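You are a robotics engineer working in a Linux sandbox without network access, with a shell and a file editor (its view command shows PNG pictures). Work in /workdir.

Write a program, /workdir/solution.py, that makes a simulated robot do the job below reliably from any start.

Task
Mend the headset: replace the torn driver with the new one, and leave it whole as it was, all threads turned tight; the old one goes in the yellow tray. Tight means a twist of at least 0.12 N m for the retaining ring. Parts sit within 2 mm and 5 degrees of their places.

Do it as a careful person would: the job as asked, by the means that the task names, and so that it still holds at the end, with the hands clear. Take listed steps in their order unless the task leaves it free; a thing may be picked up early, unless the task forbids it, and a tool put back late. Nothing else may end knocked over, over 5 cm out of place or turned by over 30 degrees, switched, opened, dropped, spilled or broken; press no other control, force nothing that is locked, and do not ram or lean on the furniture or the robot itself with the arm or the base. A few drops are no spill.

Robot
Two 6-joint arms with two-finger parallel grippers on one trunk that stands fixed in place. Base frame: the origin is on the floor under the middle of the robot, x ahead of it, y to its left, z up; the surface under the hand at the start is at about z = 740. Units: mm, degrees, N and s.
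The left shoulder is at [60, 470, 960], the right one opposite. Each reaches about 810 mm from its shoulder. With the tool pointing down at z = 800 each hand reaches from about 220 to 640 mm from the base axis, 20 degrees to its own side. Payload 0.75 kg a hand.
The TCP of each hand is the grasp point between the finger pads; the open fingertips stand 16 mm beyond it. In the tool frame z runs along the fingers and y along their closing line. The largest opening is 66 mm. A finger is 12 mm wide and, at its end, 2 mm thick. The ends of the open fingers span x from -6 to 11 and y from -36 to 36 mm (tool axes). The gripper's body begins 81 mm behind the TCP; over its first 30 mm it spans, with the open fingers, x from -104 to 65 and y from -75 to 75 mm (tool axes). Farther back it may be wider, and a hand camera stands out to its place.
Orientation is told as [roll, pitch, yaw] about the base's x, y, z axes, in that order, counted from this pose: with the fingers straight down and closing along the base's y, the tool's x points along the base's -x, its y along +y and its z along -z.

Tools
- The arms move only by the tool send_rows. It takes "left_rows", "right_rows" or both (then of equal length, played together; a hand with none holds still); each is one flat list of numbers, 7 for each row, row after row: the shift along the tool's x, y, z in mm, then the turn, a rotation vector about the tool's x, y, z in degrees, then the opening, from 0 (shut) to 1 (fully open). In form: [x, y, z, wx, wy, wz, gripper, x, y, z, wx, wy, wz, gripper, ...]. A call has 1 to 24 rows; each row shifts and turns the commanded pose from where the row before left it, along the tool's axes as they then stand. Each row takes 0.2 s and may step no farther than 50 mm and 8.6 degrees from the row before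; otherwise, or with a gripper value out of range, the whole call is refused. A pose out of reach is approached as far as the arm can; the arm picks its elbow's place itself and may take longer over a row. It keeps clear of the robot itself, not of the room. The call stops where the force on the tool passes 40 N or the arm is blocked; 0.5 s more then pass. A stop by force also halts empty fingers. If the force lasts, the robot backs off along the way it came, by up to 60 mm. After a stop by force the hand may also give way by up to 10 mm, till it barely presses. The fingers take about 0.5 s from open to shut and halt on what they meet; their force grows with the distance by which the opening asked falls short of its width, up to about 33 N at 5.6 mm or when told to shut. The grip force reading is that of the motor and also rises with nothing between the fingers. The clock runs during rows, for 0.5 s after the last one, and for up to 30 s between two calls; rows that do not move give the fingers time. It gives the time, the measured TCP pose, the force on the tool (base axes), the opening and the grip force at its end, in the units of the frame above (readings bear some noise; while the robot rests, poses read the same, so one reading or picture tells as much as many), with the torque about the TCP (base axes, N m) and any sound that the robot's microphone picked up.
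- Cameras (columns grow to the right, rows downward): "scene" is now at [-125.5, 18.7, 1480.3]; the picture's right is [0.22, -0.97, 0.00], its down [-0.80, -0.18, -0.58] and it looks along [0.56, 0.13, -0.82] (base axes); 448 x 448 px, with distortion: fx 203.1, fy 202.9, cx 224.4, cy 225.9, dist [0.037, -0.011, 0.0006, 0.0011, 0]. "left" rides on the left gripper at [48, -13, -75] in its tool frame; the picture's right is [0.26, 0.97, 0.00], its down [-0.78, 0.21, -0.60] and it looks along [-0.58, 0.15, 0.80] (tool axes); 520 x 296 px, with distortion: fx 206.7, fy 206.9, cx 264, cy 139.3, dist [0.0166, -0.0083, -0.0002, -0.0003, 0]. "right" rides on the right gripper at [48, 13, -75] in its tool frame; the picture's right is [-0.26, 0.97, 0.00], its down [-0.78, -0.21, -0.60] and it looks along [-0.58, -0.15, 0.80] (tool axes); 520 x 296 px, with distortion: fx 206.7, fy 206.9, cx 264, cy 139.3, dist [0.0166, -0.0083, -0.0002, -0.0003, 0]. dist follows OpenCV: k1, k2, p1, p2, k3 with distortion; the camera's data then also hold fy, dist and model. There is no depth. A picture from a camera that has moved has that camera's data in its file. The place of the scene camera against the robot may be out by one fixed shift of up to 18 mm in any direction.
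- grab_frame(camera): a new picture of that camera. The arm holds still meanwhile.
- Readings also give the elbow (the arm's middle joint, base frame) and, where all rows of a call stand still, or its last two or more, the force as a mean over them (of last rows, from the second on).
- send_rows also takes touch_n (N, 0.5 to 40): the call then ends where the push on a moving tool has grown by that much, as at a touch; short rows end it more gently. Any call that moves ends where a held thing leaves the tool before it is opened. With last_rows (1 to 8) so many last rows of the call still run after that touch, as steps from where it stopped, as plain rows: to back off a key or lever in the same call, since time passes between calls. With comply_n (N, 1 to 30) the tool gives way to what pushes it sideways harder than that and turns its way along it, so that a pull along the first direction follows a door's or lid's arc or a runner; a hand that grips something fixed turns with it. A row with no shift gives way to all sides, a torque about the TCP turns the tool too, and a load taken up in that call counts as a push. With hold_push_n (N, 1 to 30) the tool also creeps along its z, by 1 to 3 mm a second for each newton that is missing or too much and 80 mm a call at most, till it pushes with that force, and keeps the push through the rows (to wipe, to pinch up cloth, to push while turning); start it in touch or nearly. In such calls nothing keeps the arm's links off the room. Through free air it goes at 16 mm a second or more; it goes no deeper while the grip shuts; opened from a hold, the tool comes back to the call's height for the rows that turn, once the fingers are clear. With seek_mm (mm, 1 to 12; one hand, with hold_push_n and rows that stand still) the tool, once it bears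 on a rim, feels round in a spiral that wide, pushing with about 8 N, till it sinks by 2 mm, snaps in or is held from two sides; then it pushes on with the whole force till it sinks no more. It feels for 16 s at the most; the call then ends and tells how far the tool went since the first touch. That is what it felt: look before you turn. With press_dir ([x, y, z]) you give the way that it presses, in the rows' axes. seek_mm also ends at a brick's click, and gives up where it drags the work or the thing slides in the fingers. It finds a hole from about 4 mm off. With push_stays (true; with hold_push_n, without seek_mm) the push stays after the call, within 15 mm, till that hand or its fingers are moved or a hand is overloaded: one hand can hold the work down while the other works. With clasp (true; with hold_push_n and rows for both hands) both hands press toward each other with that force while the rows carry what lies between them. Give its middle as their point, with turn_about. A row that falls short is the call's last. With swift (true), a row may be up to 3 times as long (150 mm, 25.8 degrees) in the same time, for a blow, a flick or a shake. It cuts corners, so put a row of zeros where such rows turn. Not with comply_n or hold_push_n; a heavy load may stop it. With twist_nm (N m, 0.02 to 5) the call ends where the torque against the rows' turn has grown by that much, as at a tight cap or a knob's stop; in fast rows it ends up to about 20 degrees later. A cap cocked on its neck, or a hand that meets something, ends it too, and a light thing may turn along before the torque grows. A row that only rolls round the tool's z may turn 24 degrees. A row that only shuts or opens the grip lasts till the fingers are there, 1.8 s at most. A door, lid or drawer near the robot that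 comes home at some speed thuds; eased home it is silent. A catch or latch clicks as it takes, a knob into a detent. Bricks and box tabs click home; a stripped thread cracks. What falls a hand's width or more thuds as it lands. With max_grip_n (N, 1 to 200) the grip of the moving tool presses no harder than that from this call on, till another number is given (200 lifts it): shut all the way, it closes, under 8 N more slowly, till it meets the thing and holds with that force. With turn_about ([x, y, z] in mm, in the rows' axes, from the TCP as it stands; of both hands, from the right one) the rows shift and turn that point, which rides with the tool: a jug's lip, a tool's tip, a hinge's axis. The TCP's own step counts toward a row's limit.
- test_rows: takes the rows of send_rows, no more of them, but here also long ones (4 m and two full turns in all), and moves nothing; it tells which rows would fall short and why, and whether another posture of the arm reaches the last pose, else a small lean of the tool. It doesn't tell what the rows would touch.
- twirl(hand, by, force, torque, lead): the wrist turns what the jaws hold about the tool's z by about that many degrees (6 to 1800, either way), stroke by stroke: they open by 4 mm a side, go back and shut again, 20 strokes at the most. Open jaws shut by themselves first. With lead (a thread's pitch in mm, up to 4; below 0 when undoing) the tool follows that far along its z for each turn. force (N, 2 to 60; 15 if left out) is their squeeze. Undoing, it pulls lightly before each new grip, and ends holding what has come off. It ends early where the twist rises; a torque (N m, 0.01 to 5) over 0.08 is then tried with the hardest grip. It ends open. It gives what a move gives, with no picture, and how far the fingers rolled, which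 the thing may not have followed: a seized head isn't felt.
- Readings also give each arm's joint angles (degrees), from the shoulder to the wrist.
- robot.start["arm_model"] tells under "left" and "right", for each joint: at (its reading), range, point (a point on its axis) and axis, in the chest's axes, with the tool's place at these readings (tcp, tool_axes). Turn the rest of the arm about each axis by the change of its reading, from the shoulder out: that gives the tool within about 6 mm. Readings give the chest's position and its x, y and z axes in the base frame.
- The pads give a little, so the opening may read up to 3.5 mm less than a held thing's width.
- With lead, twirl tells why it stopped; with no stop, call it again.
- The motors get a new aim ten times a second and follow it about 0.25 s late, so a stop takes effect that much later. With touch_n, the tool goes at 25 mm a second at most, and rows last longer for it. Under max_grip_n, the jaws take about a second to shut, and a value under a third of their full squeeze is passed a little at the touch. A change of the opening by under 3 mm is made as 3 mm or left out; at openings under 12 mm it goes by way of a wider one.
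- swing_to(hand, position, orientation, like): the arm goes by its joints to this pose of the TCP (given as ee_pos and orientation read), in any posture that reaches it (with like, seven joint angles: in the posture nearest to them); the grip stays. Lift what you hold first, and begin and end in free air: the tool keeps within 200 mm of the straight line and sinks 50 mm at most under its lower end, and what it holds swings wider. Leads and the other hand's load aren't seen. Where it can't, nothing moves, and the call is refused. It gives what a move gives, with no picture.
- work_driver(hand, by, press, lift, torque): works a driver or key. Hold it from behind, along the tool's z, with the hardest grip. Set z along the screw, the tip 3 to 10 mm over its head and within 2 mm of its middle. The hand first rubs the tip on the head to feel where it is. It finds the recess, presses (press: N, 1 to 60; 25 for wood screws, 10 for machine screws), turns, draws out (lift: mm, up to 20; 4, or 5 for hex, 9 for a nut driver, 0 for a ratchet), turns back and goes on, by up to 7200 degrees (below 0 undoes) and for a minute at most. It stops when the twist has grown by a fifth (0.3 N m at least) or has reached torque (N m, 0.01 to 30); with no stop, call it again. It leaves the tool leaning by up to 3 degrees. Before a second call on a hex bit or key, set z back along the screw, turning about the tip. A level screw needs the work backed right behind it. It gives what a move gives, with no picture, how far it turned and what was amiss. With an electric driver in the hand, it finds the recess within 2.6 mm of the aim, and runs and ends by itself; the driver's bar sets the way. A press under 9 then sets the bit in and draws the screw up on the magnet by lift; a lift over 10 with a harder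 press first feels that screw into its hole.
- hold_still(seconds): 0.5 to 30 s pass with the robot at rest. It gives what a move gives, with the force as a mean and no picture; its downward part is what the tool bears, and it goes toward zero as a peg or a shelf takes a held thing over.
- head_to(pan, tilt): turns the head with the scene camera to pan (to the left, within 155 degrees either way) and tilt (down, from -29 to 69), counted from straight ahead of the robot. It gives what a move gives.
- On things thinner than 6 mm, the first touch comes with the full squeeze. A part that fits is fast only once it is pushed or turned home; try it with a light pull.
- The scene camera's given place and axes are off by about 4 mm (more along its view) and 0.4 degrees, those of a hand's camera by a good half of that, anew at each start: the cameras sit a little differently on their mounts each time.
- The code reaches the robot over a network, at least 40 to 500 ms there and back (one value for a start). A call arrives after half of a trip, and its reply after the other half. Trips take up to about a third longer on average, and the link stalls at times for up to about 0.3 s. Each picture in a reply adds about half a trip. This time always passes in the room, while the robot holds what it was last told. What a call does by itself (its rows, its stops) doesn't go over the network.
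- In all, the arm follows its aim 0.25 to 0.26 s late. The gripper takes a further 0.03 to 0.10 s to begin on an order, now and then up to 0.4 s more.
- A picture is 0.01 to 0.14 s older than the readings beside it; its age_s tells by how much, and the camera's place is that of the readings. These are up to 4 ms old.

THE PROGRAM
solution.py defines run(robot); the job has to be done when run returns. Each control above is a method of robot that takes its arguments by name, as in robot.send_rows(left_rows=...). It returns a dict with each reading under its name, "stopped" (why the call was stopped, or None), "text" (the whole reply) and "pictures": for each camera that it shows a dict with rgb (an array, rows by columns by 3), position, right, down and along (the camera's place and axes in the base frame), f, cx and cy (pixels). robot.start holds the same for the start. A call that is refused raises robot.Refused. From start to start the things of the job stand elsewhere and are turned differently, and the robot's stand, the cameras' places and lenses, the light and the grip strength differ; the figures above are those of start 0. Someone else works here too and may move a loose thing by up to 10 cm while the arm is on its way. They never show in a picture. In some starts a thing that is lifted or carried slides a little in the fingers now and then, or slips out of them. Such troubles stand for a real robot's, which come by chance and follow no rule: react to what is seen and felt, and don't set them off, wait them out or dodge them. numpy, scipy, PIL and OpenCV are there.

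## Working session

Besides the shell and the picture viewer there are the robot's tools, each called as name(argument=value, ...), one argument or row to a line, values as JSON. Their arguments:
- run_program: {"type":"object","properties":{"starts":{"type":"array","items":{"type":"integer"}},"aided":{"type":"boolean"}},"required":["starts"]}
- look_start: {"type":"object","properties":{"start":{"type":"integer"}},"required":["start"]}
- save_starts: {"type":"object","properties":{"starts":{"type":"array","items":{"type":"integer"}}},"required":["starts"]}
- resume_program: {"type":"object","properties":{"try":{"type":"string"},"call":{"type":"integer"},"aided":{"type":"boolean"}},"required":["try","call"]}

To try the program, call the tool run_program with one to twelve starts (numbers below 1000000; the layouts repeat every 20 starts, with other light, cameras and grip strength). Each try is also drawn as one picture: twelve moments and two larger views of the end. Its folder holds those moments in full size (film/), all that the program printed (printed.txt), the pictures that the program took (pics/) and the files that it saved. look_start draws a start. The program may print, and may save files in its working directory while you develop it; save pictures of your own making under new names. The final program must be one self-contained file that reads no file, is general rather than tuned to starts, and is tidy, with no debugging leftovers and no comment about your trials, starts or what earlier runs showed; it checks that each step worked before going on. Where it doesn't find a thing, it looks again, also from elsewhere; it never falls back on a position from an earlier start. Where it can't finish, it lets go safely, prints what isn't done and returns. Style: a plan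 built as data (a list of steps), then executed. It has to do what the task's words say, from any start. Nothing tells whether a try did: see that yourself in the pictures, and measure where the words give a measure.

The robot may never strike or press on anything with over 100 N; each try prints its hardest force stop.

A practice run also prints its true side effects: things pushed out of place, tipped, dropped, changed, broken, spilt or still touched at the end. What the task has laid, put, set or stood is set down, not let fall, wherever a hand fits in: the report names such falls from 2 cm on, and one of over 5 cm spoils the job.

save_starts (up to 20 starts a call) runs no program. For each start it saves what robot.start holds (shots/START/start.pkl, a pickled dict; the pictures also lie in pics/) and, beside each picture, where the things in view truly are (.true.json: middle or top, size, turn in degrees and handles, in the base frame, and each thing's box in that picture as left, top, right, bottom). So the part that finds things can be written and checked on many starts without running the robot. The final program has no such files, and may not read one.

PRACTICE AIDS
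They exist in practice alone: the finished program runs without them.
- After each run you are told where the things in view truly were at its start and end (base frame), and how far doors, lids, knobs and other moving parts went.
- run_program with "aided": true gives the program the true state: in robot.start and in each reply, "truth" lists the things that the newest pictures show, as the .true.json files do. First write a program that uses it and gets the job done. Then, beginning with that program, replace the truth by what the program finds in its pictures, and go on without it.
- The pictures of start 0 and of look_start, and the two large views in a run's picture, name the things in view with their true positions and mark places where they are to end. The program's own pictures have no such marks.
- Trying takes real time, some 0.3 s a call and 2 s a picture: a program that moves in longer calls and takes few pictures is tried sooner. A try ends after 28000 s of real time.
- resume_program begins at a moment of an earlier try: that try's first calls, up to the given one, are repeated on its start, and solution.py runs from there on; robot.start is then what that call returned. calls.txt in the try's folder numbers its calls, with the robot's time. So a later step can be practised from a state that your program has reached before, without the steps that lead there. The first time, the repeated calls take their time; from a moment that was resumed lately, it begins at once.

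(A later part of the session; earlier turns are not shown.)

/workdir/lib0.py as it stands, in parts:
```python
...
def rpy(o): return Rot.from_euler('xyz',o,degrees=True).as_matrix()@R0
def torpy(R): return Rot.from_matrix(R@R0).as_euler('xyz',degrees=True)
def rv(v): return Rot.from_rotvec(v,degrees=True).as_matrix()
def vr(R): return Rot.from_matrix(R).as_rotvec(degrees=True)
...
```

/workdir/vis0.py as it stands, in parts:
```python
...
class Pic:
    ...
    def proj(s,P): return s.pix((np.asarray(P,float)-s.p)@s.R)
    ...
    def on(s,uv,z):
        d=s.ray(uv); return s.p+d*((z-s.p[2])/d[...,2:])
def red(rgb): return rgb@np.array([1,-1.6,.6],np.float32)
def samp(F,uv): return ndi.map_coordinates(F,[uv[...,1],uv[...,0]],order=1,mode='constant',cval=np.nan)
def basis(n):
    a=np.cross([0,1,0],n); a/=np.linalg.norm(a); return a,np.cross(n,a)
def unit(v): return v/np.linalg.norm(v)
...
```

```bash
cd /workdir; cat > kin0.py <<'E'
import numpy as np
from scipy.spatial.transform import Rotation as Rot
from lib0 import rpy,torpy,rv,vr
class Kin:
    def __init__(s,start,h):
        m=start['arm_model'][h]; k=[i for i,r in enumerate(m['range']) if r[0]<r[1]]; s.k=k
        s.at=np.array(m['at'])[k]; s.pt=np.array(m['point'])[k]; s.ax=np.array(m['axis'])[k]; s.ax/=np.linalg.norm(s.ax,axis=1)[:,None]
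        s.tcp=np.array(m['tcp']); u,_,v=np.linalg.svd(np.array(m['tool_axes']).T); s.R=u@v
        s.base=np.array(start['chest position']); s.rng=np.array(m['range'])[k]
    def fk(s,q):
        R=np.eye(3); t=s.base.copy(); A=[];P=[]
        for a,p,d in zip(s.ax,s.pt,q-s.at):
            A.append(R@a); P.append(R@p+t)
            Q=rv(a*d); t=t+R@(p-Q@p); R=R@Q
        p=R@s.tcp+t; A=np.array(A); P=np.array(P)
        J=np.vstack([np.radians(np.cross(A,p-P)).T,A.T])
        return p,R@s.R,J,P
    def ik(s,p,R,q):
        q=np.array(q,float)
        for _ in range(20):
            pp,RR,J,_=s.fk(q); e=np.r_[p-pp,vr(R@RR.T)]
            if abs(e).max()<1e-3: break
            q+=np.linalg.solve(J,e)
        return q
E
cat > t2.py <<'E'
from kin0 import *
import pickle,sys
for st in (0,3,5):
    log,mv,s=pickle.load(open(f'runs/003_start{st}/log.pkl','rb'))
    K=Kin(s,'left'); D=[];T=[];Q=[];QC=[];E=[]
    for p,R,o in mv:
        q=np.array(o['left_joint angles'])[K.k]; pm=np.array(o['left_ee_pos']);Rm=rpy(o['left_orientation'])
        pp,RR,J,P=K.fk(q); E.append(np.r_[pm-pp,vr(Rm@RR.T)])
        qm=K.ik(pm,Rm,q); qc=K.ik(p,R,q)
        tau=np.degrees(J[:3]).T@np.array(o['left_wrist_force'])/1000+J[3:].T@np.array(o['left_torque'])
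        D.append(qc-qm);T.append(tau);Q.append(qm);QC.append(qc)
    D=np.array(D);T=np.array(T);E=np.array(E);Q=np.array(Q);QC=np.array(QC)
    print('fk err',E.mean(0),E.std(0))
    for j in range(6):
        a=np.polyfit(D[:,j],T[:,j],1); print(j,'Nm/deg',a,'res',np.std(T[:,j]-np.polyval(a,D[:,j])),'lag pct',np.percentile(D[:,j],[0,10,50,90,100]))
    if st==0:
        for i in list(range(0,50))+list(range(74,98,1)): print(i,mv[i][0],np.array(mv[i][2]['left_ee_pos'])-mv[i][0],D[i],Q[i]-Q[i-1])
E
python3 t2.py
```

```text
fk err [ 0.24  0.07 -0.11  0.   -0.01 -0.  ] [0.24 0.25 0.3  0.05 0.06 0.05]
0 Nm/deg [-0.65  0.02] res 0.30516604113517526 lag pct [-0.5  -0.35 -0.1   0.39  0.56]
1 Nm/deg [-0.14  0.25] res 0.748771727361148 lag pct [-1.55 -1.26 -0.44  0.36  0.7 ]
2 Nm/deg [-3.86  0.78] res 1.2651397421110624 lag pct [-0.85 -0.38  0.2   0.76  1.39]
3 Nm/deg [0.16 0.  ] res 0.17144307128886654 lag pct [-0.23 -0.    0.1   0.28  0.55]
4 Nm/deg [2.37 0.48] res 1.3270107446714903 lag pct [-0.92 -0.52 -0.22 -0.01  0.26]
5 Nm/deg [-0.21 -0.01] res 0.04478324504348768 lag pct [-1.08 -0.45 -0.1   0.4   0.66]
0 [388.   81.5 900. ] [0.  3.4 1.2] [ 0.19  0.13  0.    0.17 -0.79  0.15] [  4.67   2.51 -15.31   4.41  15.04   3.01]
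1 [338.   81.5 900. ] [ 2.3  0.9 -6.9] [ 0.18 -1.26  0.73  0.28 -0.52  0.19] [ 4.59 -4.74  9.8  -0.11 -4.67  4.54]
2 [338.  121.5 880. ] [-0.1 -0.7 -4.9] [-0.18 -1.06  0.71  0.27 -0.61 -0.39] [-2.64 -4.45 11.24  0.01 -6.87 -2.42]
3 [338.  141.5 850. ] [ 0.3  0.  -3.1] [-0.07 -0.75  0.57  0.26 -0.55 -0.31] [-1.76 -0.12  6.37  0.01 -6.48 -1.75]
4 [358.  141.5 830. ] [-0.9  2.8  1.8] [ 0.04  0.44 -0.38  0.32 -0.36 -0.24] [-2.08  2.93 -1.67 -0.06 -1.7  -2.04]
5 [388.  141.5 830. ] [-0.2  1.8  0.5] [ 0.05  0.16 -0.18  0.25 -0.2  -0.28] [-2.75  3.6  -6.14  0.07  2.46 -2.7 ]
6 [388.  141.5 830. ] [0.4 0.8 1. ] [ 0.02  0.08  0.08  0.22 -0.28 -0.69] [  0.04   0.08  -0.26  -0.01   0.1  -39.56]
7 [388.  141.5 830. ] [0.7 1.2 1. ] [ 0.02  0.08  0.08  0.39 -0.29 -0.58] [  0.01  -0.01   0.03  -0.21  -0.   -40.09]
8 [388.  141.5 830. ] [0.8 0.1 0.9] [ 0.04  0.    0.2   0.12 -0.21  0.18] [-0.02  0.09 -0.14  0.31 -0.07 39.22]
9 [388.  141.5 830. ] [0.9 0.1 0.8] [ 0.03 -0.01  0.2   0.16 -0.19  0.14] [-0.    0.02 -0.01 -0.02 -0.03 40.01]
10 [388.  141.5 830. ] [ 1.4 -0.6  1.1] [-0.01  0.    0.24  0.21 -0.03  0.08] [ 0.02 -0.02 -0.03 -0.03 -0.2  40.04]
11 [388.  141.5 830. ] [ 1.3 -0.5  0.8] [-0.    0.01  0.16  0.2   0.08  0.29] [-0.01 -0.02  0.11  0.   -0.15 39.79]
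12 [388.  141.5 830. ] [ 1.1 -0.5  0.7] [-0.02 -0.03  0.21  0.19 -0.03  0.38] [ 0.02  0.03 -0.03 -0.03  0.08 39.93]
13 [388.  141.5 830. ] [1.1 0.9 0.7] [ 0.02 -0.08  0.3   0.41 -0.43 -0.89] [  -0.03    0.08   -0.15   -0.19    0.51 -118.74]
14 [388.  141.5 850. ] [-2.3 -0.9  1.3] [-0.35  0.27 -0.19  0.2  -0.1  -0.32] [-2.5   2.41 -8.16  7.23 13.13 -6.01]
15 [388.  141.5 850. ] [ 1.8  1.3 -7.6] [ 0.27 -1.26  0.57  0.   -0.16  0.27] [  2.25  -3.13   6.87  -6.83 -10.49   4.85]
16 [388.  141.5 850. ] [ 1.6  1.9 -7.4] [ 0.25 -1.16  0.41  0.15 -0.15  0.16] [ 3.21 -3.73  7.15 -9.57 -9.69  8.68]
17 [388.  141.5 850. ] [-1.8  0.   0.9] [-0.22  0.38 -0.47  0.16  0.23 -0.3 ] [-2.72  2.1  -6.11  9.42  9.3  -8.12]
18 [388.  141.5 850. ] [1.5 2.3 1.4] [ 0.36  0.26 -0.16 -0.09 -0.03  0.51] [ 2.29  4.78 -7.95 -6.77 10.82  4.64]
19 [388.  141.5 850. ] [-0.3 -1.  -6.7] [-0.23 -1.28  0.81  0.31 -0.52 -0.38] [ -2.27  -3.11   6.67   6.62 -10.08  -4.56]
20 [388.  141.5 850. ] [-1.3 -1.8 -7.3] [-0.45 -1.23  0.61  0.55 -0.22 -1.08] [-2.97 -3.69  7.2   9.2  -9.98 -7.88]
21 [388.  141.5 850. ] [-0.5  1.6  1.1] [ 0.1   0.35 -0.38 -0.    0.03 -0.  ] [ 2.65  2.06 -6.01 -8.89  9.44  7.51]
22 [328.  231.5 880. ] [-1.2 -3.  -3.2] [-0.5  -0.75  0.35  0.03 -0.02 -0.41] [ -2.79 -18.83  24.62  -0.03  -5.37  -2.98]
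23 [388.  281.5 880. ] [-5.1 -0.9  0.8] [-0.43  0.7  -0.85 -0.16  0.12 -0.45] [-11.83   1.68  -3.38   0.18   1.32 -11.73]
24 [288.   81.5 880. ] [-1.3  3.5  1.6] [-0.06  0.67 -0.77  0.36 -0.06 -0.02] [ 29.32  11.88 -18.82  -0.5    7.04  29.26]
25 [403. 142. 850.] [-1.8  1.5  0.8] [-0.08  0.39 -0.52  0.16 -0.01 -0.25] [-15.85   7.    -5.42   0.19  -1.59 -15.63]
26 [405. 142. 850.] [-2.9  1.2  1.3] [-0.2   0.54 -0.68  0.16  0.   -0.27] [-0.05  0.1  -0.29 -0.    0.19 -0.15]
27 [407. 142. 850.] [-3.2 -0.1  1.1] [-0.33  0.41 -0.49  0.16 -0.06 -0.21] [-0.03  0.39 -0.64 -0.    0.26 -0.23]
28 [409. 142. 850.] [-2.9  0.   0.7] [-0.3   0.35 -0.47  0.16 -0.02 -0.27] [-0.2   0.31 -0.47 -0.    0.16 -0.1 ]
29 [411. 142. 850.] [-3.2 -1.1  0.4] [-0.42  0.23 -0.32  0.16 -0.04 -0.39] [-0.04  0.38 -0.6   0.    0.23 -0.04]
30 [413. 142. 850.] [-3.1 -1.   0.2] [-0.4   0.21 -0.34  0.16 -0.01 -0.37] [-0.18  0.27 -0.45 -0.    0.17 -0.18]
31 [415. 142. 850.] [-2.6 -1.1  1. ] [-0.37  0.21 -0.16  0.16 -0.19 -0.34] [-0.19  0.27 -0.65 -0.    0.38 -0.2 ]
32 [417. 142. 850.] [-2.4 -0.7  0.4] [-0.29  0.13 -0.16  0.09 -0.19 -0.22] [-0.24  0.34 -0.47  0.07  0.21 -0.27]
33 [419. 142. 850.] [-2.6 -1.6  0.9] [-0.41  0.14 -0.06  0.16 -0.21 -0.38] [-0.04  0.26 -0.57 -0.07  0.24 -0.01]
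34 [417. 142. 850.] [-0.4 -1.7  0.9] [-0.24 -0.16  0.48  0.16 -0.45 -0.21] [-0.01  0.04 -0.07  0.    0.03 -0.01]
35 [415. 142. 850.] [ 1.5 -1.5  0.1] [-0.07 -0.46  0.84  0.16 -0.52 -0.04] [-0.01  0.03  0.12 -0.   -0.15 -0.01]
36 [413. 142. 850.] [ 2.1 -0.5 -1.9] [ 0.09 -0.72  0.88  0.09 -0.51  0.15] [ 0.   -0.    0.42  0.07 -0.21 -0.03]
37 [411. 142. 850.] [ 2.4  1.3 -4.3] [ 0.27 -0.92  0.73  0.11 -0.44  0.32] [-0.01 -0.06  0.61 -0.01 -0.27 -0.01]
38 [409. 142. 850.] [ 2.8  2.5 -6.3] [ 0.4  -1.18  0.76  0.12 -0.5   0.35] [ 0.03 -0.    0.43 -0.01 -0.15  0.13]
39 [407. 142. 850.] [ 2.2  2.9 -7.5] [ 0.42 -1.2   0.54  0.04 -0.33  0.41] [ 0.15 -0.23  0.67  0.08 -0.37  0.11]
40 [405. 142. 850.] [ 2.8  2.7 -7.2] [ 0.45 -1.27  0.73  0.04 -0.44  0.44] [ 0.13 -0.18  0.26  0.   -0.08  0.13]
41 [403. 142. 850.] [ 3.6  2.4 -7.3] [ 0.47 -1.37  0.88  0.11 -0.42  0.42] [ 0.15 -0.15  0.29 -0.07 -0.21  0.19]
42 [401. 142. 850.] [ 3.3  2.5 -7.6] [ 0.45 -1.35  0.77  0.11 -0.33  0.41] [ 0.18 -0.27  0.56  0.   -0.28  0.18]
43 [399. 142. 850.] [ 2.7  2.7 -7.9] [ 0.45 -1.32  0.64  0.03 -0.31  0.44] [ 0.17 -0.28  0.56  0.08 -0.21  0.13]
44 [397. 142. 850.] [ 3.2  3.  -7.4] [ 0.49 -1.26  0.63  0.1  -0.29  0.45] [ 0.13 -0.31  0.45 -0.07 -0.21  0.16]
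45 [395. 142. 850.] [ 2.2  2.5 -7.3] [ 0.4  -1.23  0.59  0.02 -0.36  0.39] [ 0.27 -0.28  0.47  0.08 -0.12  0.23]
46 [397. 142. 850.] [-0.1  2.8 -7. ] [ 0.2  -0.92  0.12  0.1  -0.26  0.16] [ 0.03 -0.06  0.04 -0.08  0.09  0.07]
47 [399. 142. 850.] [-2.   2.9 -6.5] [ 0.05 -0.63 -0.29  0.1  -0.14  0.01] [-0.02 -0.05 -0.03 -0.    0.07 -0.02]
48 [401. 142. 850.] [-2.7  1.8 -4.2] [-0.11 -0.29 -0.39  0.1  -0.1  -0.15] [-0.02 -0.09 -0.34  0.01  0.15 -0.02]
49 [403. 142. 850.] [-3.1  0.3 -2.1] [-0.27 -0.06 -0.34  0.09 -0.09 -0.21] [-0.01  0.02 -0.49  0.    0.19 -0.11]
74 [403. 142. 852.] [-1.6 -1.1 -5.5] [-0.24 -0.85  0.32  0.02 -0.18 -0.14] [-0.03 -0.03  0.03  0.07  0.21 -0.06]
75 [403. 142. 854.] [-2.3 -0.3 -7.4] [-0.23 -1.    0.18  0.02 -0.17 -0.13] [-0.01 -0.02  0.02 -0.01  0.29 -0.01]
76 [403. 142. 856.] [-2.4 -0.1 -9.1] [-0.25 -1.15  0.09  0.1   0.   -0.19] [ 0.02 -0.02 -0.03 -0.08  0.12  0.06]
77 [403. 142. 858.] [ -3.4   0.9 -10.6] [-0.25 -1.29  0.01  0.11 -0.2  -0.19] [ 0.   -0.03 -0.05 -0.01  0.5  -0.  ]
78 [403. 142. 860.] [ -3.7   1.2 -10.4] [-0.22 -1.15 -0.2   0.03 -0.07 -0.12] [-0.03 -0.31  0.08  0.08  0.16 -0.07]
79 [403. 142. 862.] [ -3.6   1.3 -10.6] [-0.23 -1.11 -0.3   0.11  0.07 -0.17] [ 0.01 -0.2  -0.03 -0.08  0.16  0.05]
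80 [403. 142. 864.] [ -3.7   1.5 -10.5] [-0.19 -1.19 -0.15  0.04 -0.22 -0.1 ] [-0.04 -0.09 -0.29  0.07  0.59 -0.07]
81 [403. 142. 866.] [ -3.8   1.9 -11.2] [-0.2  -1.22 -0.24  0.12 -0.16 -0.13] [ 0.   -0.13 -0.05 -0.08  0.24  0.04]
82 [403. 142. 864.] [-3.4  1.6 -8.8] [-0.19 -1.03 -0.08  0.11 -0.38 -0.13] [-0.01 -0.03 -0.03  0.   -0.08 -0.01]
83 [403. 142. 862.] [-2.6  0.8 -6.8] [-0.16 -0.84  0.03  0.03 -0.32 -0.06] [-0.03 -0.02  0.03  0.09 -0.36 -0.06]
84 [403. 142. 860.] [-1.6  0.1 -4.7] [-0.16 -0.66  0.16  0.1  -0.28 -0.1 ] [ 0.   -0.02  0.   -0.07 -0.34  0.04]
85 [403. 142. 858.] [-0.9 -0.5 -2.6] [-0.15 -0.47  0.27  0.09 -0.3  -0.09] [-0.01 -0.02  0.01  0.01 -0.28 -0.01]
86 [403. 142. 856.] [-0.8 -0.5 -0.6] [-0.11 -0.27  0.35  0.01 -0.5  -0.12] [-0.04 -0.03  0.05  0.08 -0.09  0.03]
87 [403. 142. 854.] [ 0.2 -1.5  0.9] [-0.11 -0.13  0.42 -0.   -0.29 -0.11] [-0.    0.03  0.05  0.01 -0.51 -0.  ]
88 [403. 142. 852.] [ 0.6 -1.8  2.7] [-0.11  0.03  0.53 -0.   -0.41 -0.1 ] [-0.01  0.02  0.01  0.   -0.17 -0.01]
89 [403. 142. 850.] [ 1.2 -2.5  4.5] [-0.14  0.15  0.69  0.07 -0.49 -0.18] [ 0.04  0.05 -0.04 -0.07 -0.22  0.07]
90 [403. 142. 848.] [ 1.5 -2.6  5. ] [-0.13  0.24  0.65  0.07 -0.39 -0.16] [-0.02  0.09  0.16  0.   -0.39 -0.02]
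91 [403. 142. 846.] [ 0.7 -2.   5.8] [-0.14  0.48  0.38  0.07 -0.37 -0.17] [ 0.01 -0.07  0.38 -0.   -0.31  0.01]
92 [403. 142. 844.] [ 0.7 -1.9  5.4] [-0.13  0.47  0.33  0.07 -0.3  -0.16] [-0.01  0.2   0.16 -0.   -0.36 -0.01]
93 [403. 142. 842.] [ 0.8 -1.7  3.8] [-0.11  0.17  0.52  0.07 -0.47 -0.14] [-0.02  0.48 -0.08 -0.01 -0.12 -0.02]
94 [403. 142. 844.] [ 0.6 -1.4  1.7] [-0.07 -0.    0.37 -0.   -0.23 -0.07] [-0.04 -0.01  0.04  0.08  0.04 -0.07]
95 [403. 142. 846.] [-0.3 -0.7 -0.2] [-0.09 -0.15  0.22  0.   -0.22 -0.09] [ 0.02 -0.03  0.04 -0.01  0.28  0.02]
96 [403. 142. 848.] [-0.6 -0.4 -2.2] [-0.09 -0.34  0.13  0.01 -0.07 -0.09] [ 0.    0.01 -0.02 -0.    0.15  0.  ]
97 [403. 142. 850.] [-1.2  0.4 -4.1] [-0.07 -0.51  0.02  0.01 -0.08 -0.08] [-0.02 -0.01 -0.   -0.01  0.3  -0.01]
fk err [ 0.01 -0.07 -0.01 -0.01 -0.    0.  ] [0.25 0.25 0.27 0.05 0.05 0.06]
0 Nm/deg [-0.65  0.02] res 0.23706880118646956 lag pct [-0.46 -0.31 -0.06  0.37  0.52]
1 Nm/deg [-0.08  0.28] res 0.8045229407338963 lag pct [-1.2  -0.9  -0.06  0.6   1.03]
2 Nm/deg [-4.08 -0.48] res 1.2740908512521558 lag pct [-1.24 -0.72 -0.02  0.41  0.88]
3 Nm/deg [0.03 0.01] res 0.14425986274556785 lag pct [-0.45 -0.16 -0.09  0.16  0.36]
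4 Nm/deg [ 1.9  -0.25] res 1.3915755945491664 lag pct [-0.64 -0.16  0.08  0.34  0.6 ]
5 Nm/deg [-0.2   0.01] res 0.04179851950116845 lag pct [-0.73 -0.36 -0.    0.42  0.75]
fk err [ 0.01  0.07 -0.01  0.01 -0.01 -0.  ] [0.25 0.26 0.26 0.05 0.05 0.05]
0 Nm/deg [-0.57 -0.03] res 0.2529991543198383 lag pct [-0.68 -0.37 -0.13  0.21  0.35]
1 Nm/deg [-0.29  0.19] res 0.6674277013873908 lag pct [-1.5  -1.03 -0.24  0.4   0.67]
2 Nm/deg [-3.51  0.76] res 1.353425754195744 lag pct [-0.64 -0.36  0.19  0.7   1.47]
3 Nm/deg [-0.01  0.01] res 0.13951616357220306 lag pct [-0.33 -0.12  0.09  0.18  0.41]
4 Nm/deg [ 0.52 -0.04] res 1.265607424027967 lag pct [-1.27 -0.39 -0.1   0.13  0.26]
5 Nm/deg [-0.16 -0.01] res 0.04159420453175863 lag pct [-0.78 -0.45 -0.17  0.2   0.51]
```

```bash
cd /workdir; cat >> vis0.py <<'E'
def sil(prof,c,n,cam,t,inner=False):
    """silhouette points of a solid of revolution"""
    a,b=basis(n); e=np.cos(t)[:,None]*a+np.sin(t)[:,None]*b
    rc=e@(cam-c); hc=n@(cam-c); prof=np.asarray(prof,float)
    s=(prof[None,:,0]-rc[:,None])/(hc-prof[None,:,1])
    k=s.argmin(1) if inner else s.argmax(1)
    return c+prof[k,0,None]*e+prof[k,1,None]*n,e,np.cross(n,e),k
def search(pic,F,X,E,T,sign,w,minstep,mask=None):
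    """X points, E outward dirs, T tangents -> found pixels"""
    P=pic.proj(X); tg=pic.proj(X+.1*T)-P; tg/=np.linalg.norm(tg,axis=1)[:,None]
    nr=np.stack([tg[:,1],-tg[:,0]],-1); nr*=np.sign((nr*(pic.proj(X+.1*E)-P)).sum(1))[:,None]
    d=np.arange(-w-2,w+2.01,.25)
    G=P[:,None]+d[None,:,None]*nr[:,None]
    pr=np.mean([samp(F,G+k*tg[:,None]) for k in(-1,0,1)],0)
    g=np.nan_to_num(sign*ndi.gaussian_filter1d(pr,3,axis=1,order=1)*4)
    gi=g[:,8:-8]; i=gi.argmax(1); m=gi.max(1)
    ok=(i>0)&(i<gi.shape[1]-1)&(m>minstep)&np.isfinite(pr).all(1)&(((X-pic.p)@pic.R[:,2])>20)
    i=i+8; k=np.arange(len(X)); a,b,cc=g[k,i-1],g[k,i],g[k,i+1]
    off=d[i]+.25*.5*(a-cc)/np.minimum(a-2*b+cc,-1e-6)
    Q=P+off[:,None]*nr
    if mask is not None: ok&=np.nan_to_num(samp(mask,Q),nan=1)<.01
    return Q,nr,ok,m
def arc(r,h,a,b,t0,t1,n=10):
    t=np.radians(np.linspace(t0,t1,n)); return np.stack([r+a*np.cos(t),h+b*np.sin(t)],-1)
E
cat > t3.py <<'E'
from vis0 import *
from kin0 import *
import pickle,sys,copy
def padprof(m): # r, top radius a,b
    return np.vstack([arc(m[0]-m[1],790-m[2],m[1],m[2],90,0,12),[[m[0],772]]])
def run(st):
    log,mv,s=pickle.load(open(f'runs/003_start{st}/log.pkl','rb'))
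    T={t['name']:t for t in s['truth']}
    a=np.array(T['torn driver']['centre']);b=np.array(T['good driver']['centre']); mid=(a+b)/2; u=unit(a-b); cups=[(mid+62*u)*[1,1,0],(mid-62*u)*[1,1,0]]
    nd=np.array(T['new driver']['centre'])*[1,1,0]; bt=T['blue spares tray']
    mx=np.percentile([o['pictures']['left']['rgb'].mean(2) for _,o,_ in log],85,axis=0)
    mask=ndi.binary_dilation(ndi.binary_opening(mx<75,iterations=2),iterations=3).astype(np.float32)
    Z=np.array([0,0,1.]); t=np.arange(90)*2*np.pi/90
    pics=[Pic(o['pictures']['left']) for _,o,_ in log]; read=[(p.p.copy(),p.R.copy()) for p in pics]
    def model(pic,m):
        out=[]
        for i,c in enumerate(cups):
            X,E,Tg,k=sil([[m[0],778.3]],c,Z,pic.p,t); far=E@(pic.p-c)<20
            out.append(('red',-1,X,E,Tg,far))
            X,E,Tg,k=sil([[m[1],778.3],[m[1],776.5]],c,Z,pic.p,t,True); out.append(('red',1,X,E,Tg,k==0))
            X,E,Tg,k=sil(padprof(m[2:5]),c,Z,pic.p,t); out.append(('wood',1,X,E,Tg,E@(pic.p-c)<45))
        X,E,Tg,k=sil([[20,762]],nd+[m[5],m[6],0],Z,pic.p,t[::2]); out.append(('lum',-1,X,E,Tg,k>=0))
        Rz=rv([0,0,bt['yaw']+m[9]]); c=np.array(bt['centre'])*[1,1,0]+[m[7],m[8],0]; q=np.linspace(-.9,.9,20)[:,None]
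        for e,tg,h,l in((Rz[:,0],Rz[:,1],60,50),(-Rz[:,0],Rz[:,1],60,50),(Rz[:,1],Rz[:,0],50,60),(-Rz[:,1],Rz[:,0],50,60)):
            X=c+e*h+q*l*tg+[0,0,m[10]]; out.append(('wood',1,X,np.tile(e,(20,1)),np.tile(tg,(20,1)),np.full(20,e@(pic.p-c)<h)))
        return out
    m=np.array([25.6,16.7,49,10,10,0,0,0,0,0,750.]); 
    F=[dict(red=red(p.rgb),wood=p.rgb[...,0]-p.rgb[...,2],lum=p.rgb.mean(2)) for p in pics]
    def setp(i,x):
        pics[i].p=read[i][0]+x[:3]; pics[i].R=rv(x[3:])@read[i][1]
    xs=np.zeros((len(pics),6))
    for i,p in enumerate(pics):
        lab,n=ndi.label(ndi.gaussian_filter(F[i]['red'],1)>25); best=[]
        for j in range(1,n+1):
            mm=ndi.binary_fill_holes(lab==j)
            if mm.sum()<300 or (mm.sum()-(lab==j).sum())<100: continue
            ys,x_=np.nonzero(mm&(lab!=j)); uv=np.array([x_.mean(),ys.mean()])
            for c in cups:
                if np.linalg.norm(p.on(uv,778)[:2]-c[:2])<40: best.append((uv,c+[0,0,778]))
        x0=xs[i-1] if i else np.zeros(6)
        def r(x):
            setp(i,x); return np.concatenate([p.proj(c)-uv for uv,c in best]+[(x-x0)*[.3,.3,.3,.3,.3,.3]])
        xs[i]=least_squares(r,x0).x; setp(i,xs[i])
    for w in (8,5,3,2,2):
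        obs=[]
        for i,p in enumerate(pics):
            ob=[]
            for f,sg,X,E,Tg,use in model(p,m):
                Q,nr,ok,_=search(p,F[i][f],X,E,Tg,sg,w,5,mask); ob.append((Q,nr,ok&use))
            obs.append(ob)
        def ri(i,x,m):
            setp(i,x); p=pics[i]
            return np.concatenate([((p.proj(mo[2])-Q)*nr).sum(1)[ok] for mo,(Q,nr,ok) in zip(model(p,m),obs[i])]+[x*[.02,.02,.02,.05,.05,.05]])
        for it in range(3):
            N=len(pics); H=np.zeros((6*N+len(m),)*2); g=np.zeros(len(H)); allr=[]
            for i in range(N):
                r0=ri(i,xs[i],m); J=[(ri(i,xs[i]+1e-3*e,m)-r0)/1e-3 for e in np.eye(6)]+[(ri(i,xs[i],m+1e-3*e)-r0)/1e-3 for e in np.eye(len(m))]
                J=np.array(J).T; W=1/(1+(r0/(.2*w))**2); idx=np.r_[6*i:6*i+6,6*N:len(H)]
                H[np.ix_(idx,idx)]+=J.T@(J*W[:,None]); g[idx]+=J.T@(r0*W); allr.append(r0)
            H[6*N:,6*N:]+=np.eye(len(m))*(1e6 if w>4 else .5)
            d=-np.linalg.solve(H,g); xs+=d[:6*N].reshape(N,6); m=m+d[6*N:]
            for i in range(N): setp(i,xs[i])
        Hi=np.linalg.inv(H)
    print('start',st,'model',m)
    res=[]
    for i,p in enumerate(pics):
        o=log[i][2][2]; tcp=np.array(o['left_ee_pos']); 
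        tt=p.p+rv(xs[i,3:])@(tcp-read[i][0])
        print(i,log[i][2][0],torpy(log[i][2][1]),'dTCP',tt-tcp,'dR',xs[i,3:],'sd',.3*np.sqrt(np.diag(Hi)[6*i+3:6*i+6]),len(allr[i]),round(np.median(abs(allr[i])),2))
        res.append((o,tt,rv(xs[i,3:])@rpy(o['left_orientation']),np.linalg.inv(Hi[6*i:6*i+6,6*i:6*i+6]),xs[i],read[i]))
    pickle.dump((s,res),open(f'cal{st}.pkl','wb'))
    out=[]
    for i in (1,3,5,7):
        im=cv2.resize(pics[i].rgb.astype(np.uint8),None,fx=2,fy=2,interpolation=cv2.INTER_CUBIC)
        for mo,(Q,nr,ok) in zip(model(pics[i],m),obs[i]):
            for q in pics[i].proj(mo[2])[ok]: cv2.circle(im,tuple(np.round((q+.5)*2-.5).astype(int).tolist()),1,(0,255,0),-1)
        out.append(im[:400,:900])
    cv2.imwrite('v/a.png',np.vstack([np.hstack(out[:2]),np.hstack(out[2:])])[...,::-1])
for st in (5,3,0): run(st)
E
time python3 t3.py
```

```text
start 5 model [ 25.94  17.18  49.06   6.13  10.18  -0.56  -0.95  -2.19  -0.91   0.02 749.13]
0 [343.5  68.  900. ] [0. 0. 0.] dTCP [ 1.71  3.82 -2.29] dR [-1.77  1.73  3.25] sd [0.06 0.11 0.03] 273 0.12
1 [293.5  68.  900. ] [0. 0. 0.] dTCP [ 2.44  3.85 -1.15] dR [-1.47  2.22  3.59] sd [0.06 0.09 0.04] 205 0.11
2 [293.5 108.  880. ] [0. 0. 0.] dTCP [ 1.83  3.66 -1.46] dR [-1.47  1.96  3.88] sd [0.08 0.1  0.04] 215 0.11
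3 [293.5 128.  850. ] [0. 0. 0.] dTCP [ 1.67  4.11 -1.37] dR [-1.4   1.8   4.07] sd [0.09 0.1  0.03] 212 0.1
4 [313.5 128.  830. ] [0. 0. 0.] dTCP [ 1.76  4.16 -1.58] dR [-1.39  1.78  4.12] sd [0.03 0.06 0.02] 237 0.13
5 [343.5 128.  830. ] [0. 0. 0.] dTCP [ 2.25  3.96 -1.68] dR [-1.58  1.81  4.05] sd [0.03 0.06 0.02] 226 0.14
6 [343.5 128.  830. ] [  0.   0. -40.] dTCP [ 2.09  2.49 -1.82] dR [-2.04  1.71  3.92] sd [0.04 0.06 0.02] 220 0.11
7 [343.5 128.  830. ] [  0.   0. -80.] dTCP [ 0.72  0.11 -1.56] dR [-1.72  1.41  4.04] sd [0.04 0.12 0.02] 286 0.15
8 [343.5 128.  830. ] [  0.   0. -40.] dTCP [ 2.33  2.38 -1.75] dR [-2.05  1.74  3.9 ] sd [0.04 0.06 0.03] 213 0.13
9 [343.5 128.  830. ] [0. 0. 0.] dTCP [ 2.07  4.11 -1.75] dR [-1.57  1.81  4.09] sd [0.03 0.06 0.03] 217 0.13
10 [343.5 128.  830. ] [ 0.  0. 40.] dTCP [-4.06  2.97 -1.43] dR [ 1.75 -2.71  9.05] sd [0.18 0.17 0.07] 192 0.45
11 [343.5 128.  830. ] [ 0.  0. 80.] dTCP [-4.78  3.57 -1.28] dR [ 0.53 -1.44  4.59] sd [0.14 0.15 0.06] 194 0.3
12 [343.5 128.  830. ] [  0.   0. 120.] dTCP [-5.03  4.04 -1.43] dR [-1.02  0.44  5.61] sd [0.18 0.18 0.17] 165 0.17
13 [343.5 128.  830. ] [0. 0. 0.] dTCP [ 2.22  4.25 -2.06] dR [-1.62  1.77  4.06] sd [0.03 0.06 0.03] 221 0.16
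14 [343.5 128.  850. ] [ 0. 10.  0.] dTCP [ 2.31  2.48 -1.23] dR [-1.37  1.95  3.9 ] sd [0.03 0.07 0.02] 270 0.19
15 [343.5 128.  850. ] [0. 0. 0.] dTCP [ 2.17  3.57 -1.69] dR [-1.61  1.84  3.99] sd [0.03 0.06 0.02] 238 0.12
16 [343.5 128.  850. ] [  0. -10.   0.] dTCP [ 1.96  5.48 -2.56] dR [-1.87  1.73  3.95] sd [0.03 0.06 0.03] 211 0.15
17 [343.5 128.  850. ] [0. 0. 0.] dTCP [ 2.15  4.11 -1.74] dR [-1.62  1.9   3.94] sd [0.03 0.07 0.02] 249 0.13
18 [343.5 128.  850. ] [10.  0.  0.] dTCP [ 1.19  4.27 -2.38] dR [-1.62  1.67  3.73] sd [0.04 0.07 0.02] 229 0.12
19 [343.5 128.  850. ] [0. 0. 0.] dTCP [ 2.27  3.84 -2.02] dR [-1.61  1.87  3.97] sd [0.03 0.06 0.02] 241 0.14
20 [343.5 128.  850. ] [-10.   0.   0.] dTCP [ 3.62  3.95 -1.07] dR [-1.59  1.98  4.24] sd [0.03 0.07 0.02] 257 0.15
21 [343.5 128.  850. ] [0. 0. 0.] dTCP [ 2.19  3.88 -1.6 ] dR [-1.6   1.88  3.96] sd [0.03 0.07 0.02] 250 0.12
22 [283.5 218.  880. ] [0. 0. 0.] dTCP [ 1.68  3.86 -1.47] dR [-1.61  1.71  3.87] sd [0.05 0.09 0.05] 167 0.15
23 [343.5 268.  880. ] [0. 0. 0.] dTCP [ 2.01  1.26 -2.98] dR [-1.75  1.14  4.25] sd [0.13 0.13 0.09] 130 0.11
24 [243.5  68.  880. ] [0. 0. 0.] dTCP [ 1.83  4.09 -1.58] dR [-1.14  2.01  3.9 ] sd [0.05 0.06 0.05] 254 0.12
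start 3 model [ 25.93  17.09  48.99   6.12   9.67  -0.98   1.07  -2.07   0.8   -0.57 749.18]
0 [346.   40.5 900. ] [0. 0. 0.] dTCP [ 3.76 -6.36 -4.62] dR [ 1.39 -4.18 -1.56] sd [0.03 0.13 0.02] 292 0.09
1 [296.   40.5 900. ] [0. 0. 0.] dTCP [ 4.14 -6.62 -3.63] dR [ 0.95 -3.69 -1.97] sd [0.04 0.14 0.03] 226 0.1
2 [296.   80.5 880. ] [0. 0. 0.] dTCP [ 4.03 -6.38 -3.7 ] dR [ 1.02 -3.64 -2.46] sd [0.04 0.12 0.04] 199 0.09
3 [296.  100.5 850. ] [0. 0. 0.] dTCP [ 3.29 -6.22 -3.66] dR [ 0.92 -3.52 -2.87] sd [0.06 0.12 0.06] 173 0.1
4 [316.  100.5 830. ] [0. 0. 0.] dTCP [ 2.98 -6.32 -3.96] dR [ 1.07 -3.38 -3.  ] sd [0.03 0.09 0.03] 198 0.12
5 [346.  100.5 830. ] [0. 0. 0.] dTCP [ 3.22 -5.91 -4.11] dR [ 1.35 -3.44 -2.76] sd [0.02 0.1  0.03] 212 0.1
6 [346.  100.5 830. ] [  0.   0. -40.] dTCP [ 3.11 -8.64 -4.15] dR [ 1.41 -3.46 -2.65] sd [0.03 0.08 0.03] 194 0.13
7 [346.  100.5 830. ] [  0.   0. -80.] dTCP [  0.98 -10.34  -4.29] dR [ 1.28 -4.03 -2.7 ] sd [0.03 0.11 0.02] 294 0.15
8 [346.  100.5 830. ] [  0.   0. -40.] dTCP [ 3.04 -8.7  -3.99] dR [ 1.38 -3.52 -2.66] sd [0.04 0.08 0.03] 186 0.15
9 [346.  100.5 830. ] [0. 0. 0.] dTCP [ 3.15 -6.44 -4.04] dR [ 1.33 -3.43 -2.78] sd [0.02 0.1  0.02] 217 0.13
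10 [346.  100.5 830. ] [ 0.  0. 40.] dTCP [ 1.77 -4.27 -4.23] dR [ 1.3  -3.37 -2.65] sd [0.05 0.1  0.04] 233 0.13
11 [346.  100.5 830. ] [ 0.  0. 80.] dTCP [-0.57 -3.63 -4.43] dR [ 1.11 -3.47 -2.6 ] sd [0.04 0.09 0.04] 240 0.14
12 [346.  100.5 830. ] [  0.   0. 120.] dTCP [-3.57 -4.32 -4.2 ] dR [ 0.69 -4.46 -2.66] sd [0.09 0.17 0.04] 174 0.13
13 [346.  100.5 830. ] [0. 0. 0.] dTCP [ 3.02 -6.3  -4.05] dR [ 1.34 -3.37 -2.78] sd [0.02 0.1  0.02] 217 0.11
14 [346.  100.5 850. ] [ 0. 10.  0.] dTCP [ 3.56 -3.92 -6.71] dR [ 1.9  -3.45 -2.27] sd [0.03 0.1  0.02] 251 0.1
15 [346.  100.5 850. ] [0. 0. 0.] dTCP [ 3.44 -6.   -4.11] dR [ 1.45 -3.47 -2.62] sd [0.02 0.12 0.02] 230 0.11
16 [346.  100.5 850. ] [  0. -10.   0.] dTCP [ 2.63 -8.74 -1.26] dR [ 0.95 -3.5  -3.06] sd [0.02 0.1  0.02] 248 0.11
17 [346.  100.5 850. ] [0. 0. 0.] dTCP [ 3.52 -6.14 -3.82] dR [ 1.38 -3.68 -2.6 ] sd [0.02 0.13 0.03] 234 0.1
18 [346.  100.5 850. ] [10.  0.  0.] dTCP [ 4.85 -6.12 -3.17] dR [ 1.31 -3.74 -2.53] sd [0.03 0.11 0.02] 215 0.13
19 [346.  100.5 850. ] [0. 0. 0.] dTCP [ 3.48 -5.89 -4.07] dR [ 1.38 -3.53 -2.67] sd [0.02 0.11 0.02] 231 0.1
20 [346.  100.5 850. ] [-10.   0.   0.] dTCP [ 1.64 -5.73 -5.02] dR [ 1.56 -3.38 -2.68] sd [0.02 0.09 0.03] 241 0.11
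21 [346.  100.5 850. ] [0. 0. 0.] dTCP [ 3.79 -6.12 -3.86] dR [ 1.42 -3.49 -2.6 ] sd [0.02 0.14 0.02] 235 0.11
22 [286.  190.5 880. ] [0. 0. 0.] dTCP [ 4.96 -4.22 -2.58] dR [ 1.25 -3.13 -3.23] sd [0.09 0.16 0.07] 136 0.14
23 [346.  240.5 880. ] [0. 0. 0.] dTCP [ 5.94 -3.6  -2.57] dR [ 2.15 -2.6  -2.97] sd [0.05 0.11 0.04] 183 0.12
24 [246.   40.5 880. ] [0. 0. 0.] dTCP [ 3.21 -7.65 -4.33] dR [ 0.5  -4.11 -2.2 ] sd [0.06 0.11 0.06] 239 0.12
start 0 model [ 25.89  17.05  48.95   6.03   9.63  -0.43  -0.22  -1.07  -0.3    0.11 748.92]
0 [388.   81.5 900. ] [0. 0. 0.] dTCP [7.84 6.14 0.47] dR [2.78 0.92 0.01] sd [0.06 0.22 0.03] 243 0.11
1 [338.   81.5 900. ] [0. 0. 0.] dTCP [8.66 6.67 1.04] dR [ 2.8   0.79 -0.15] sd [0.07 0.14 0.03] 233 0.09
2 [338.  121.5 880. ] [0. 0. 0.] dTCP [8.18 6.14 1.35] dR [ 2.93  1.13 -0.32] sd [0.06 0.1  0.03] 232 0.12
3 [338.  141.5 850. ] [0. 0. 0.] dTCP [6.87 6.58 1.47] dR [ 2.79  1.2  -0.52] sd [0.05 0.08 0.03] 207 0.12
4 [358.  141.5 830. ] [0. 0. 0.] dTCP [6.19 6.16 1.19] dR [ 2.67  1.23 -0.56] sd [0.05 0.09 0.03] 198 0.1
5 [388.  141.5 830. ] [0. 0. 0.] dTCP [6.08 5.73 0.94] dR [ 2.63  1.31 -0.47] sd [0.05 0.1  0.03] 199 0.12
6 [388.  141.5 830. ] [  0.   0. -40.] dTCP [6.06 4.86 0.72] dR [ 2.82  1.27 -0.36] sd [0.05 0.09 0.03] 191 0.11
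7 [388.  141.5 830. ] [  0.   0. -80.] dTCP [5.18 4.23 0.67] dR [ 2.92  0.65 -0.37] sd [0.05 0.11 0.02] 278 0.15
8 [388.  141.5 830. ] [  0.   0. -40.] dTCP [6.08 4.86 0.45] dR [ 2.82  1.26 -0.4 ] sd [0.05 0.09 0.03] 191 0.13
9 [388.  141.5 830. ] [0. 0. 0.] dTCP [5.99 5.75 0.54] dR [ 2.63  1.3  -0.47] sd [0.05 0.09 0.03] 199 0.13
10 [388.  141.5 830. ] [ 0.  0. 40.] dTCP [5.03 6.56 0.45] dR [ 2.32  0.97 -0.24] sd [0.05 0.08 0.04] 238 0.15
11 [388.  141.5 830. ] [ 0.  0. 80.] dTCP [3.69 6.64 0.43] dR [ 2.14  0.36 -0.18] sd [0.07 0.12 0.04] 214 0.18
12 [388.  141.5 830. ] [  0.   0. 120.] dTCP [2.66 6.28 0.46] dR [ 1.94 -0.37 -0.31] sd [0.03 0.19 0.03] 166 0.12
13 [388.  141.5 830. ] [0. 0. 0.] dTCP [6.25 5.61 0.61] dR [ 2.73  1.38 -0.45] sd [0.05 0.1  0.02] 202 0.14
14 [388.  141.5 850. ] [ 0. 10.  0.] dTCP [6.33 5.58 1.18] dR [ 2.97  1.62 -0.48] sd [0.05 0.1  0.02] 246 0.14
15 [388.  141.5 850. ] [0. 0. 0.] dTCP [6.27 5.89 0.61] dR [ 2.66  1.32 -0.42] sd [0.05 0.09 0.02] 214 0.13
16 [388.  141.5 850. ] [  0. -10.   0.] dTCP [6.89 5.73 0.65] dR [ 2.53  1.04 -0.35] sd [0.04 0.09 0.03] 190 0.12
17 [388.  141.5 850. ] [0. 0. 0.] dTCP [6.42 5.89 0.57] dR [ 2.69  1.24 -0.4 ] sd [0.05 0.09 0.03] 220 0.13
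18 [388.  141.5 850. ] [10.  0.  0.] dTCP [7.55 6.01 2.37] dR [ 2.77  0.79 -0.07] sd [0.07 0.09 0.03] 176 0.1
19 [388.  141.5 850. ] [0. 0. 0.] dTCP [6.3  5.84 0.69] dR [ 2.73  1.35 -0.39] sd [0.05 0.09 0.03] 207 0.11
20 [388.  141.5 850. ] [-10.   0.   0.] dTCP [ 4.67  5.14 -0.9 ] dR [ 2.58  1.82 -0.76] sd [0.04 0.1  0.02] 245 0.12
21 [388.  141.5 850. ] [0. 0. 0.] dTCP [6.31 6.02 0.67] dR [ 2.69  1.29 -0.4 ] sd [0.04 0.09 0.03] 219 0.11
22 [328.  231.5 880. ] [0. 0. 0.] dTCP [6.79 6.98 1.88] dR [ 2.56  1.61 -0.66] sd [0.11 0.15 0.1 ] 118 0.13
23 [388.  281.5 880. ] [0. 0. 0.] dTCP [5.2  4.97 0.79] dR [ 2.42  1.92 -0.39] sd [0.06 0.11 0.04] 191 0.15
24 [288.   81.5 880. ] [0. 0. 0.] dTCP [8.25 7.49 1.72] dR [ 2.61  0.4  -0.36] sd [0.06 0.1  0.06] 207 0.08
real	0m28.308s
user	0m29.156s
sys	0m0.323s
```

View /workdir/v/a.png

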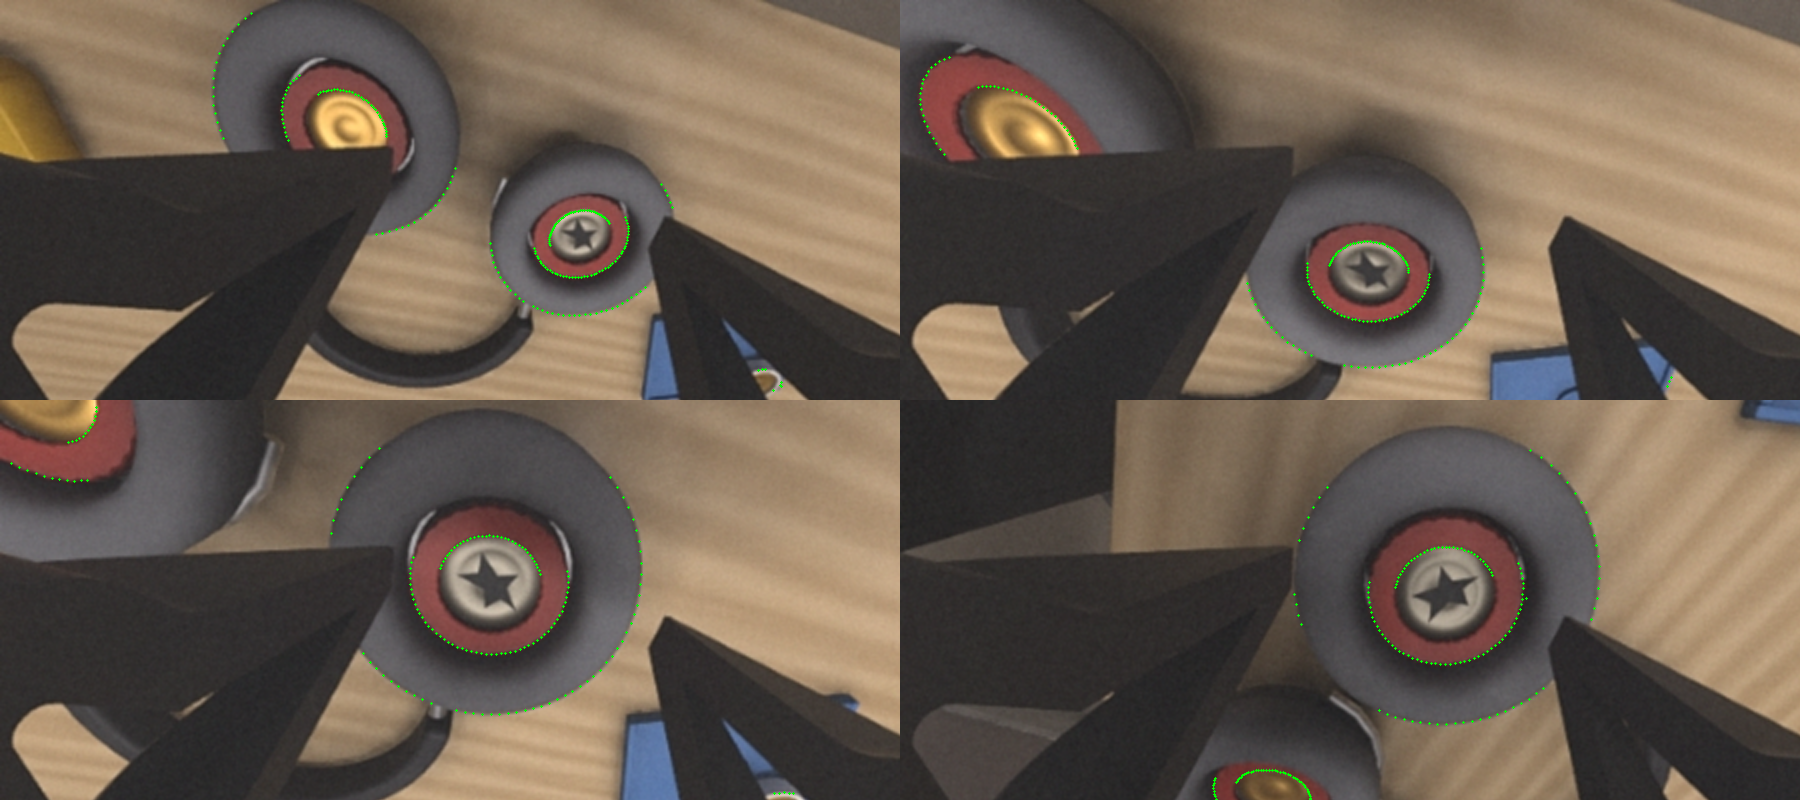

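```bash
cd /workdir; cat > t4.py <<'E'
from vis0 import *
from kin0 import *
import pickle
for st in (0,3,5):
    s,res=pickle.load(open(f'cal{st}.pkl','rb')); K=Kin(s,'left')
    if st==5: res=[r for i,r in enumerate(res) if i not in(10,11,12)]
    Q=[K.ik(np.array(r[0]['left_ee_pos']),rpy(r[0]['left_orientation']),np.array(r[0]['left_joint angles'])[K.k]) for r in res]
    p,R,_,_=K.fk(Q[0]); print('cam in tool',R.T@(res[0][5][0]-p),(R.T@res[0][5][1]).T.round(4).tolist())
    def f(x,raw=False):
        out=[]
        for q,(o,tt,Rt,H,xs,(cp,cR)) in zip(Q,res):
            p,R,_,_=K.fk(q); p2,R2,_,_=K.fk(q+x[:6])
            c=p2+R2@(R.T@(cp-p)+x[6:9])+x[12:15]; dR=vr(rv([0,0,x[15]])@R2@rv(x[9:12])@R.T)
            e=np.r_[c-cp,dR]-xs
            if raw: out.append(np.r_[e[:3]+np.cross(np.radians(e[3:]),p-cp),e[3:]]); continue
            C=np.linalg.inv(H)*.6**2+np.diag([.2,.2,.2,.07,.07,.07])**2
            out.append(np.linalg.cholesky(np.linalg.inv(C)).T@e)
        if raw: return np.array(out)
        return np.concatenate(out+[x/np.array([3]*6+[3]*3+[.4]*3+[.3,.3,.3,.3])])
    r=least_squares(f,np.zeros(16),loss='soft_l1'); x=r.x; sd=np.sqrt(np.diag(np.linalg.inv(r.jac.T@r.jac)))
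    print(st,'dq',x[:6],'cam',x[6:12],'world',x[12:]); print('  sd',sd); e=f(x,True); print('  rms',np.sqrt((e**2).mean(0)),'max',abs(e).max(0))
E
python3 t4.py
```

```text
cam in tool [ 48.59 -12.51 -75.38] [[0.2564, 0.9666, 0.0004], [-0.7756, 0.206, -0.5967], [-0.5768, 0.1527, 0.8025]]
0 dq [ 0.45  0.36 -0.23 -1.48  2.33  1.04] cam [-1.8   0.82 -2.47  0.04  0.42 -0.02] world [ 9.26 -0.46  0.11 -0.3 ]
  sd [0.1  0.14 0.21 0.09 0.15 0.49 0.18 0.42 0.66 0.08 0.07 0.4  0.94 0.49 0.32 0.31]
  rms [0.5  0.31 0.31 0.12 0.26 0.1 ] max [1.28 1.02 0.9  0.37 0.92 0.25]
cam in tool [ 47.34 -12.12 -75.38] [[0.2551, 0.9669, -0.0002], [-0.7751, 0.2044, -0.5979], [-0.5781, 0.1527, 0.8016]]
3 dq [ 1.88  0.54 -0.09 -4.22 -1.57  1.14] cam [-3.51  0.76  0.72 -0.11  0.1  -0.02] world [-1.   -1.18  0.13  0.15]
  sd [0.16 0.13 0.2  0.06 0.13 0.47 0.16 0.37 0.62 0.05 0.05 0.4  1.09 1.04 0.33 0.24]
  rms [0.43 0.35 0.27 0.09 0.25 0.09] max [1.04 1.36 0.63 0.39 0.95 0.26]
cam in tool [ 47.03 -13.57 -75.51] [[0.2557, 0.9668, 0.0013], [-0.775, 0.2058, -0.5975], [-0.5779, 0.1518, 0.8019]]
5 dq [-1.19 -0.2   0.64  2.91 -0.38  1.63] cam [-2.49  1.7   0.78  0.12 -0.22 -0.03] world [ 0.16  0.63  0.05 -0.4 ]
  sd [0.08 0.14 0.17 0.09 0.15 0.5  0.26 0.45 0.59 0.1  0.1  0.4  0.34 0.65 0.3  0.32]
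  rms [0.52 0.37 0.36 0.13 0.19 0.09] max [1.64 1.15 0.92 0.34 0.57 0.26]
```

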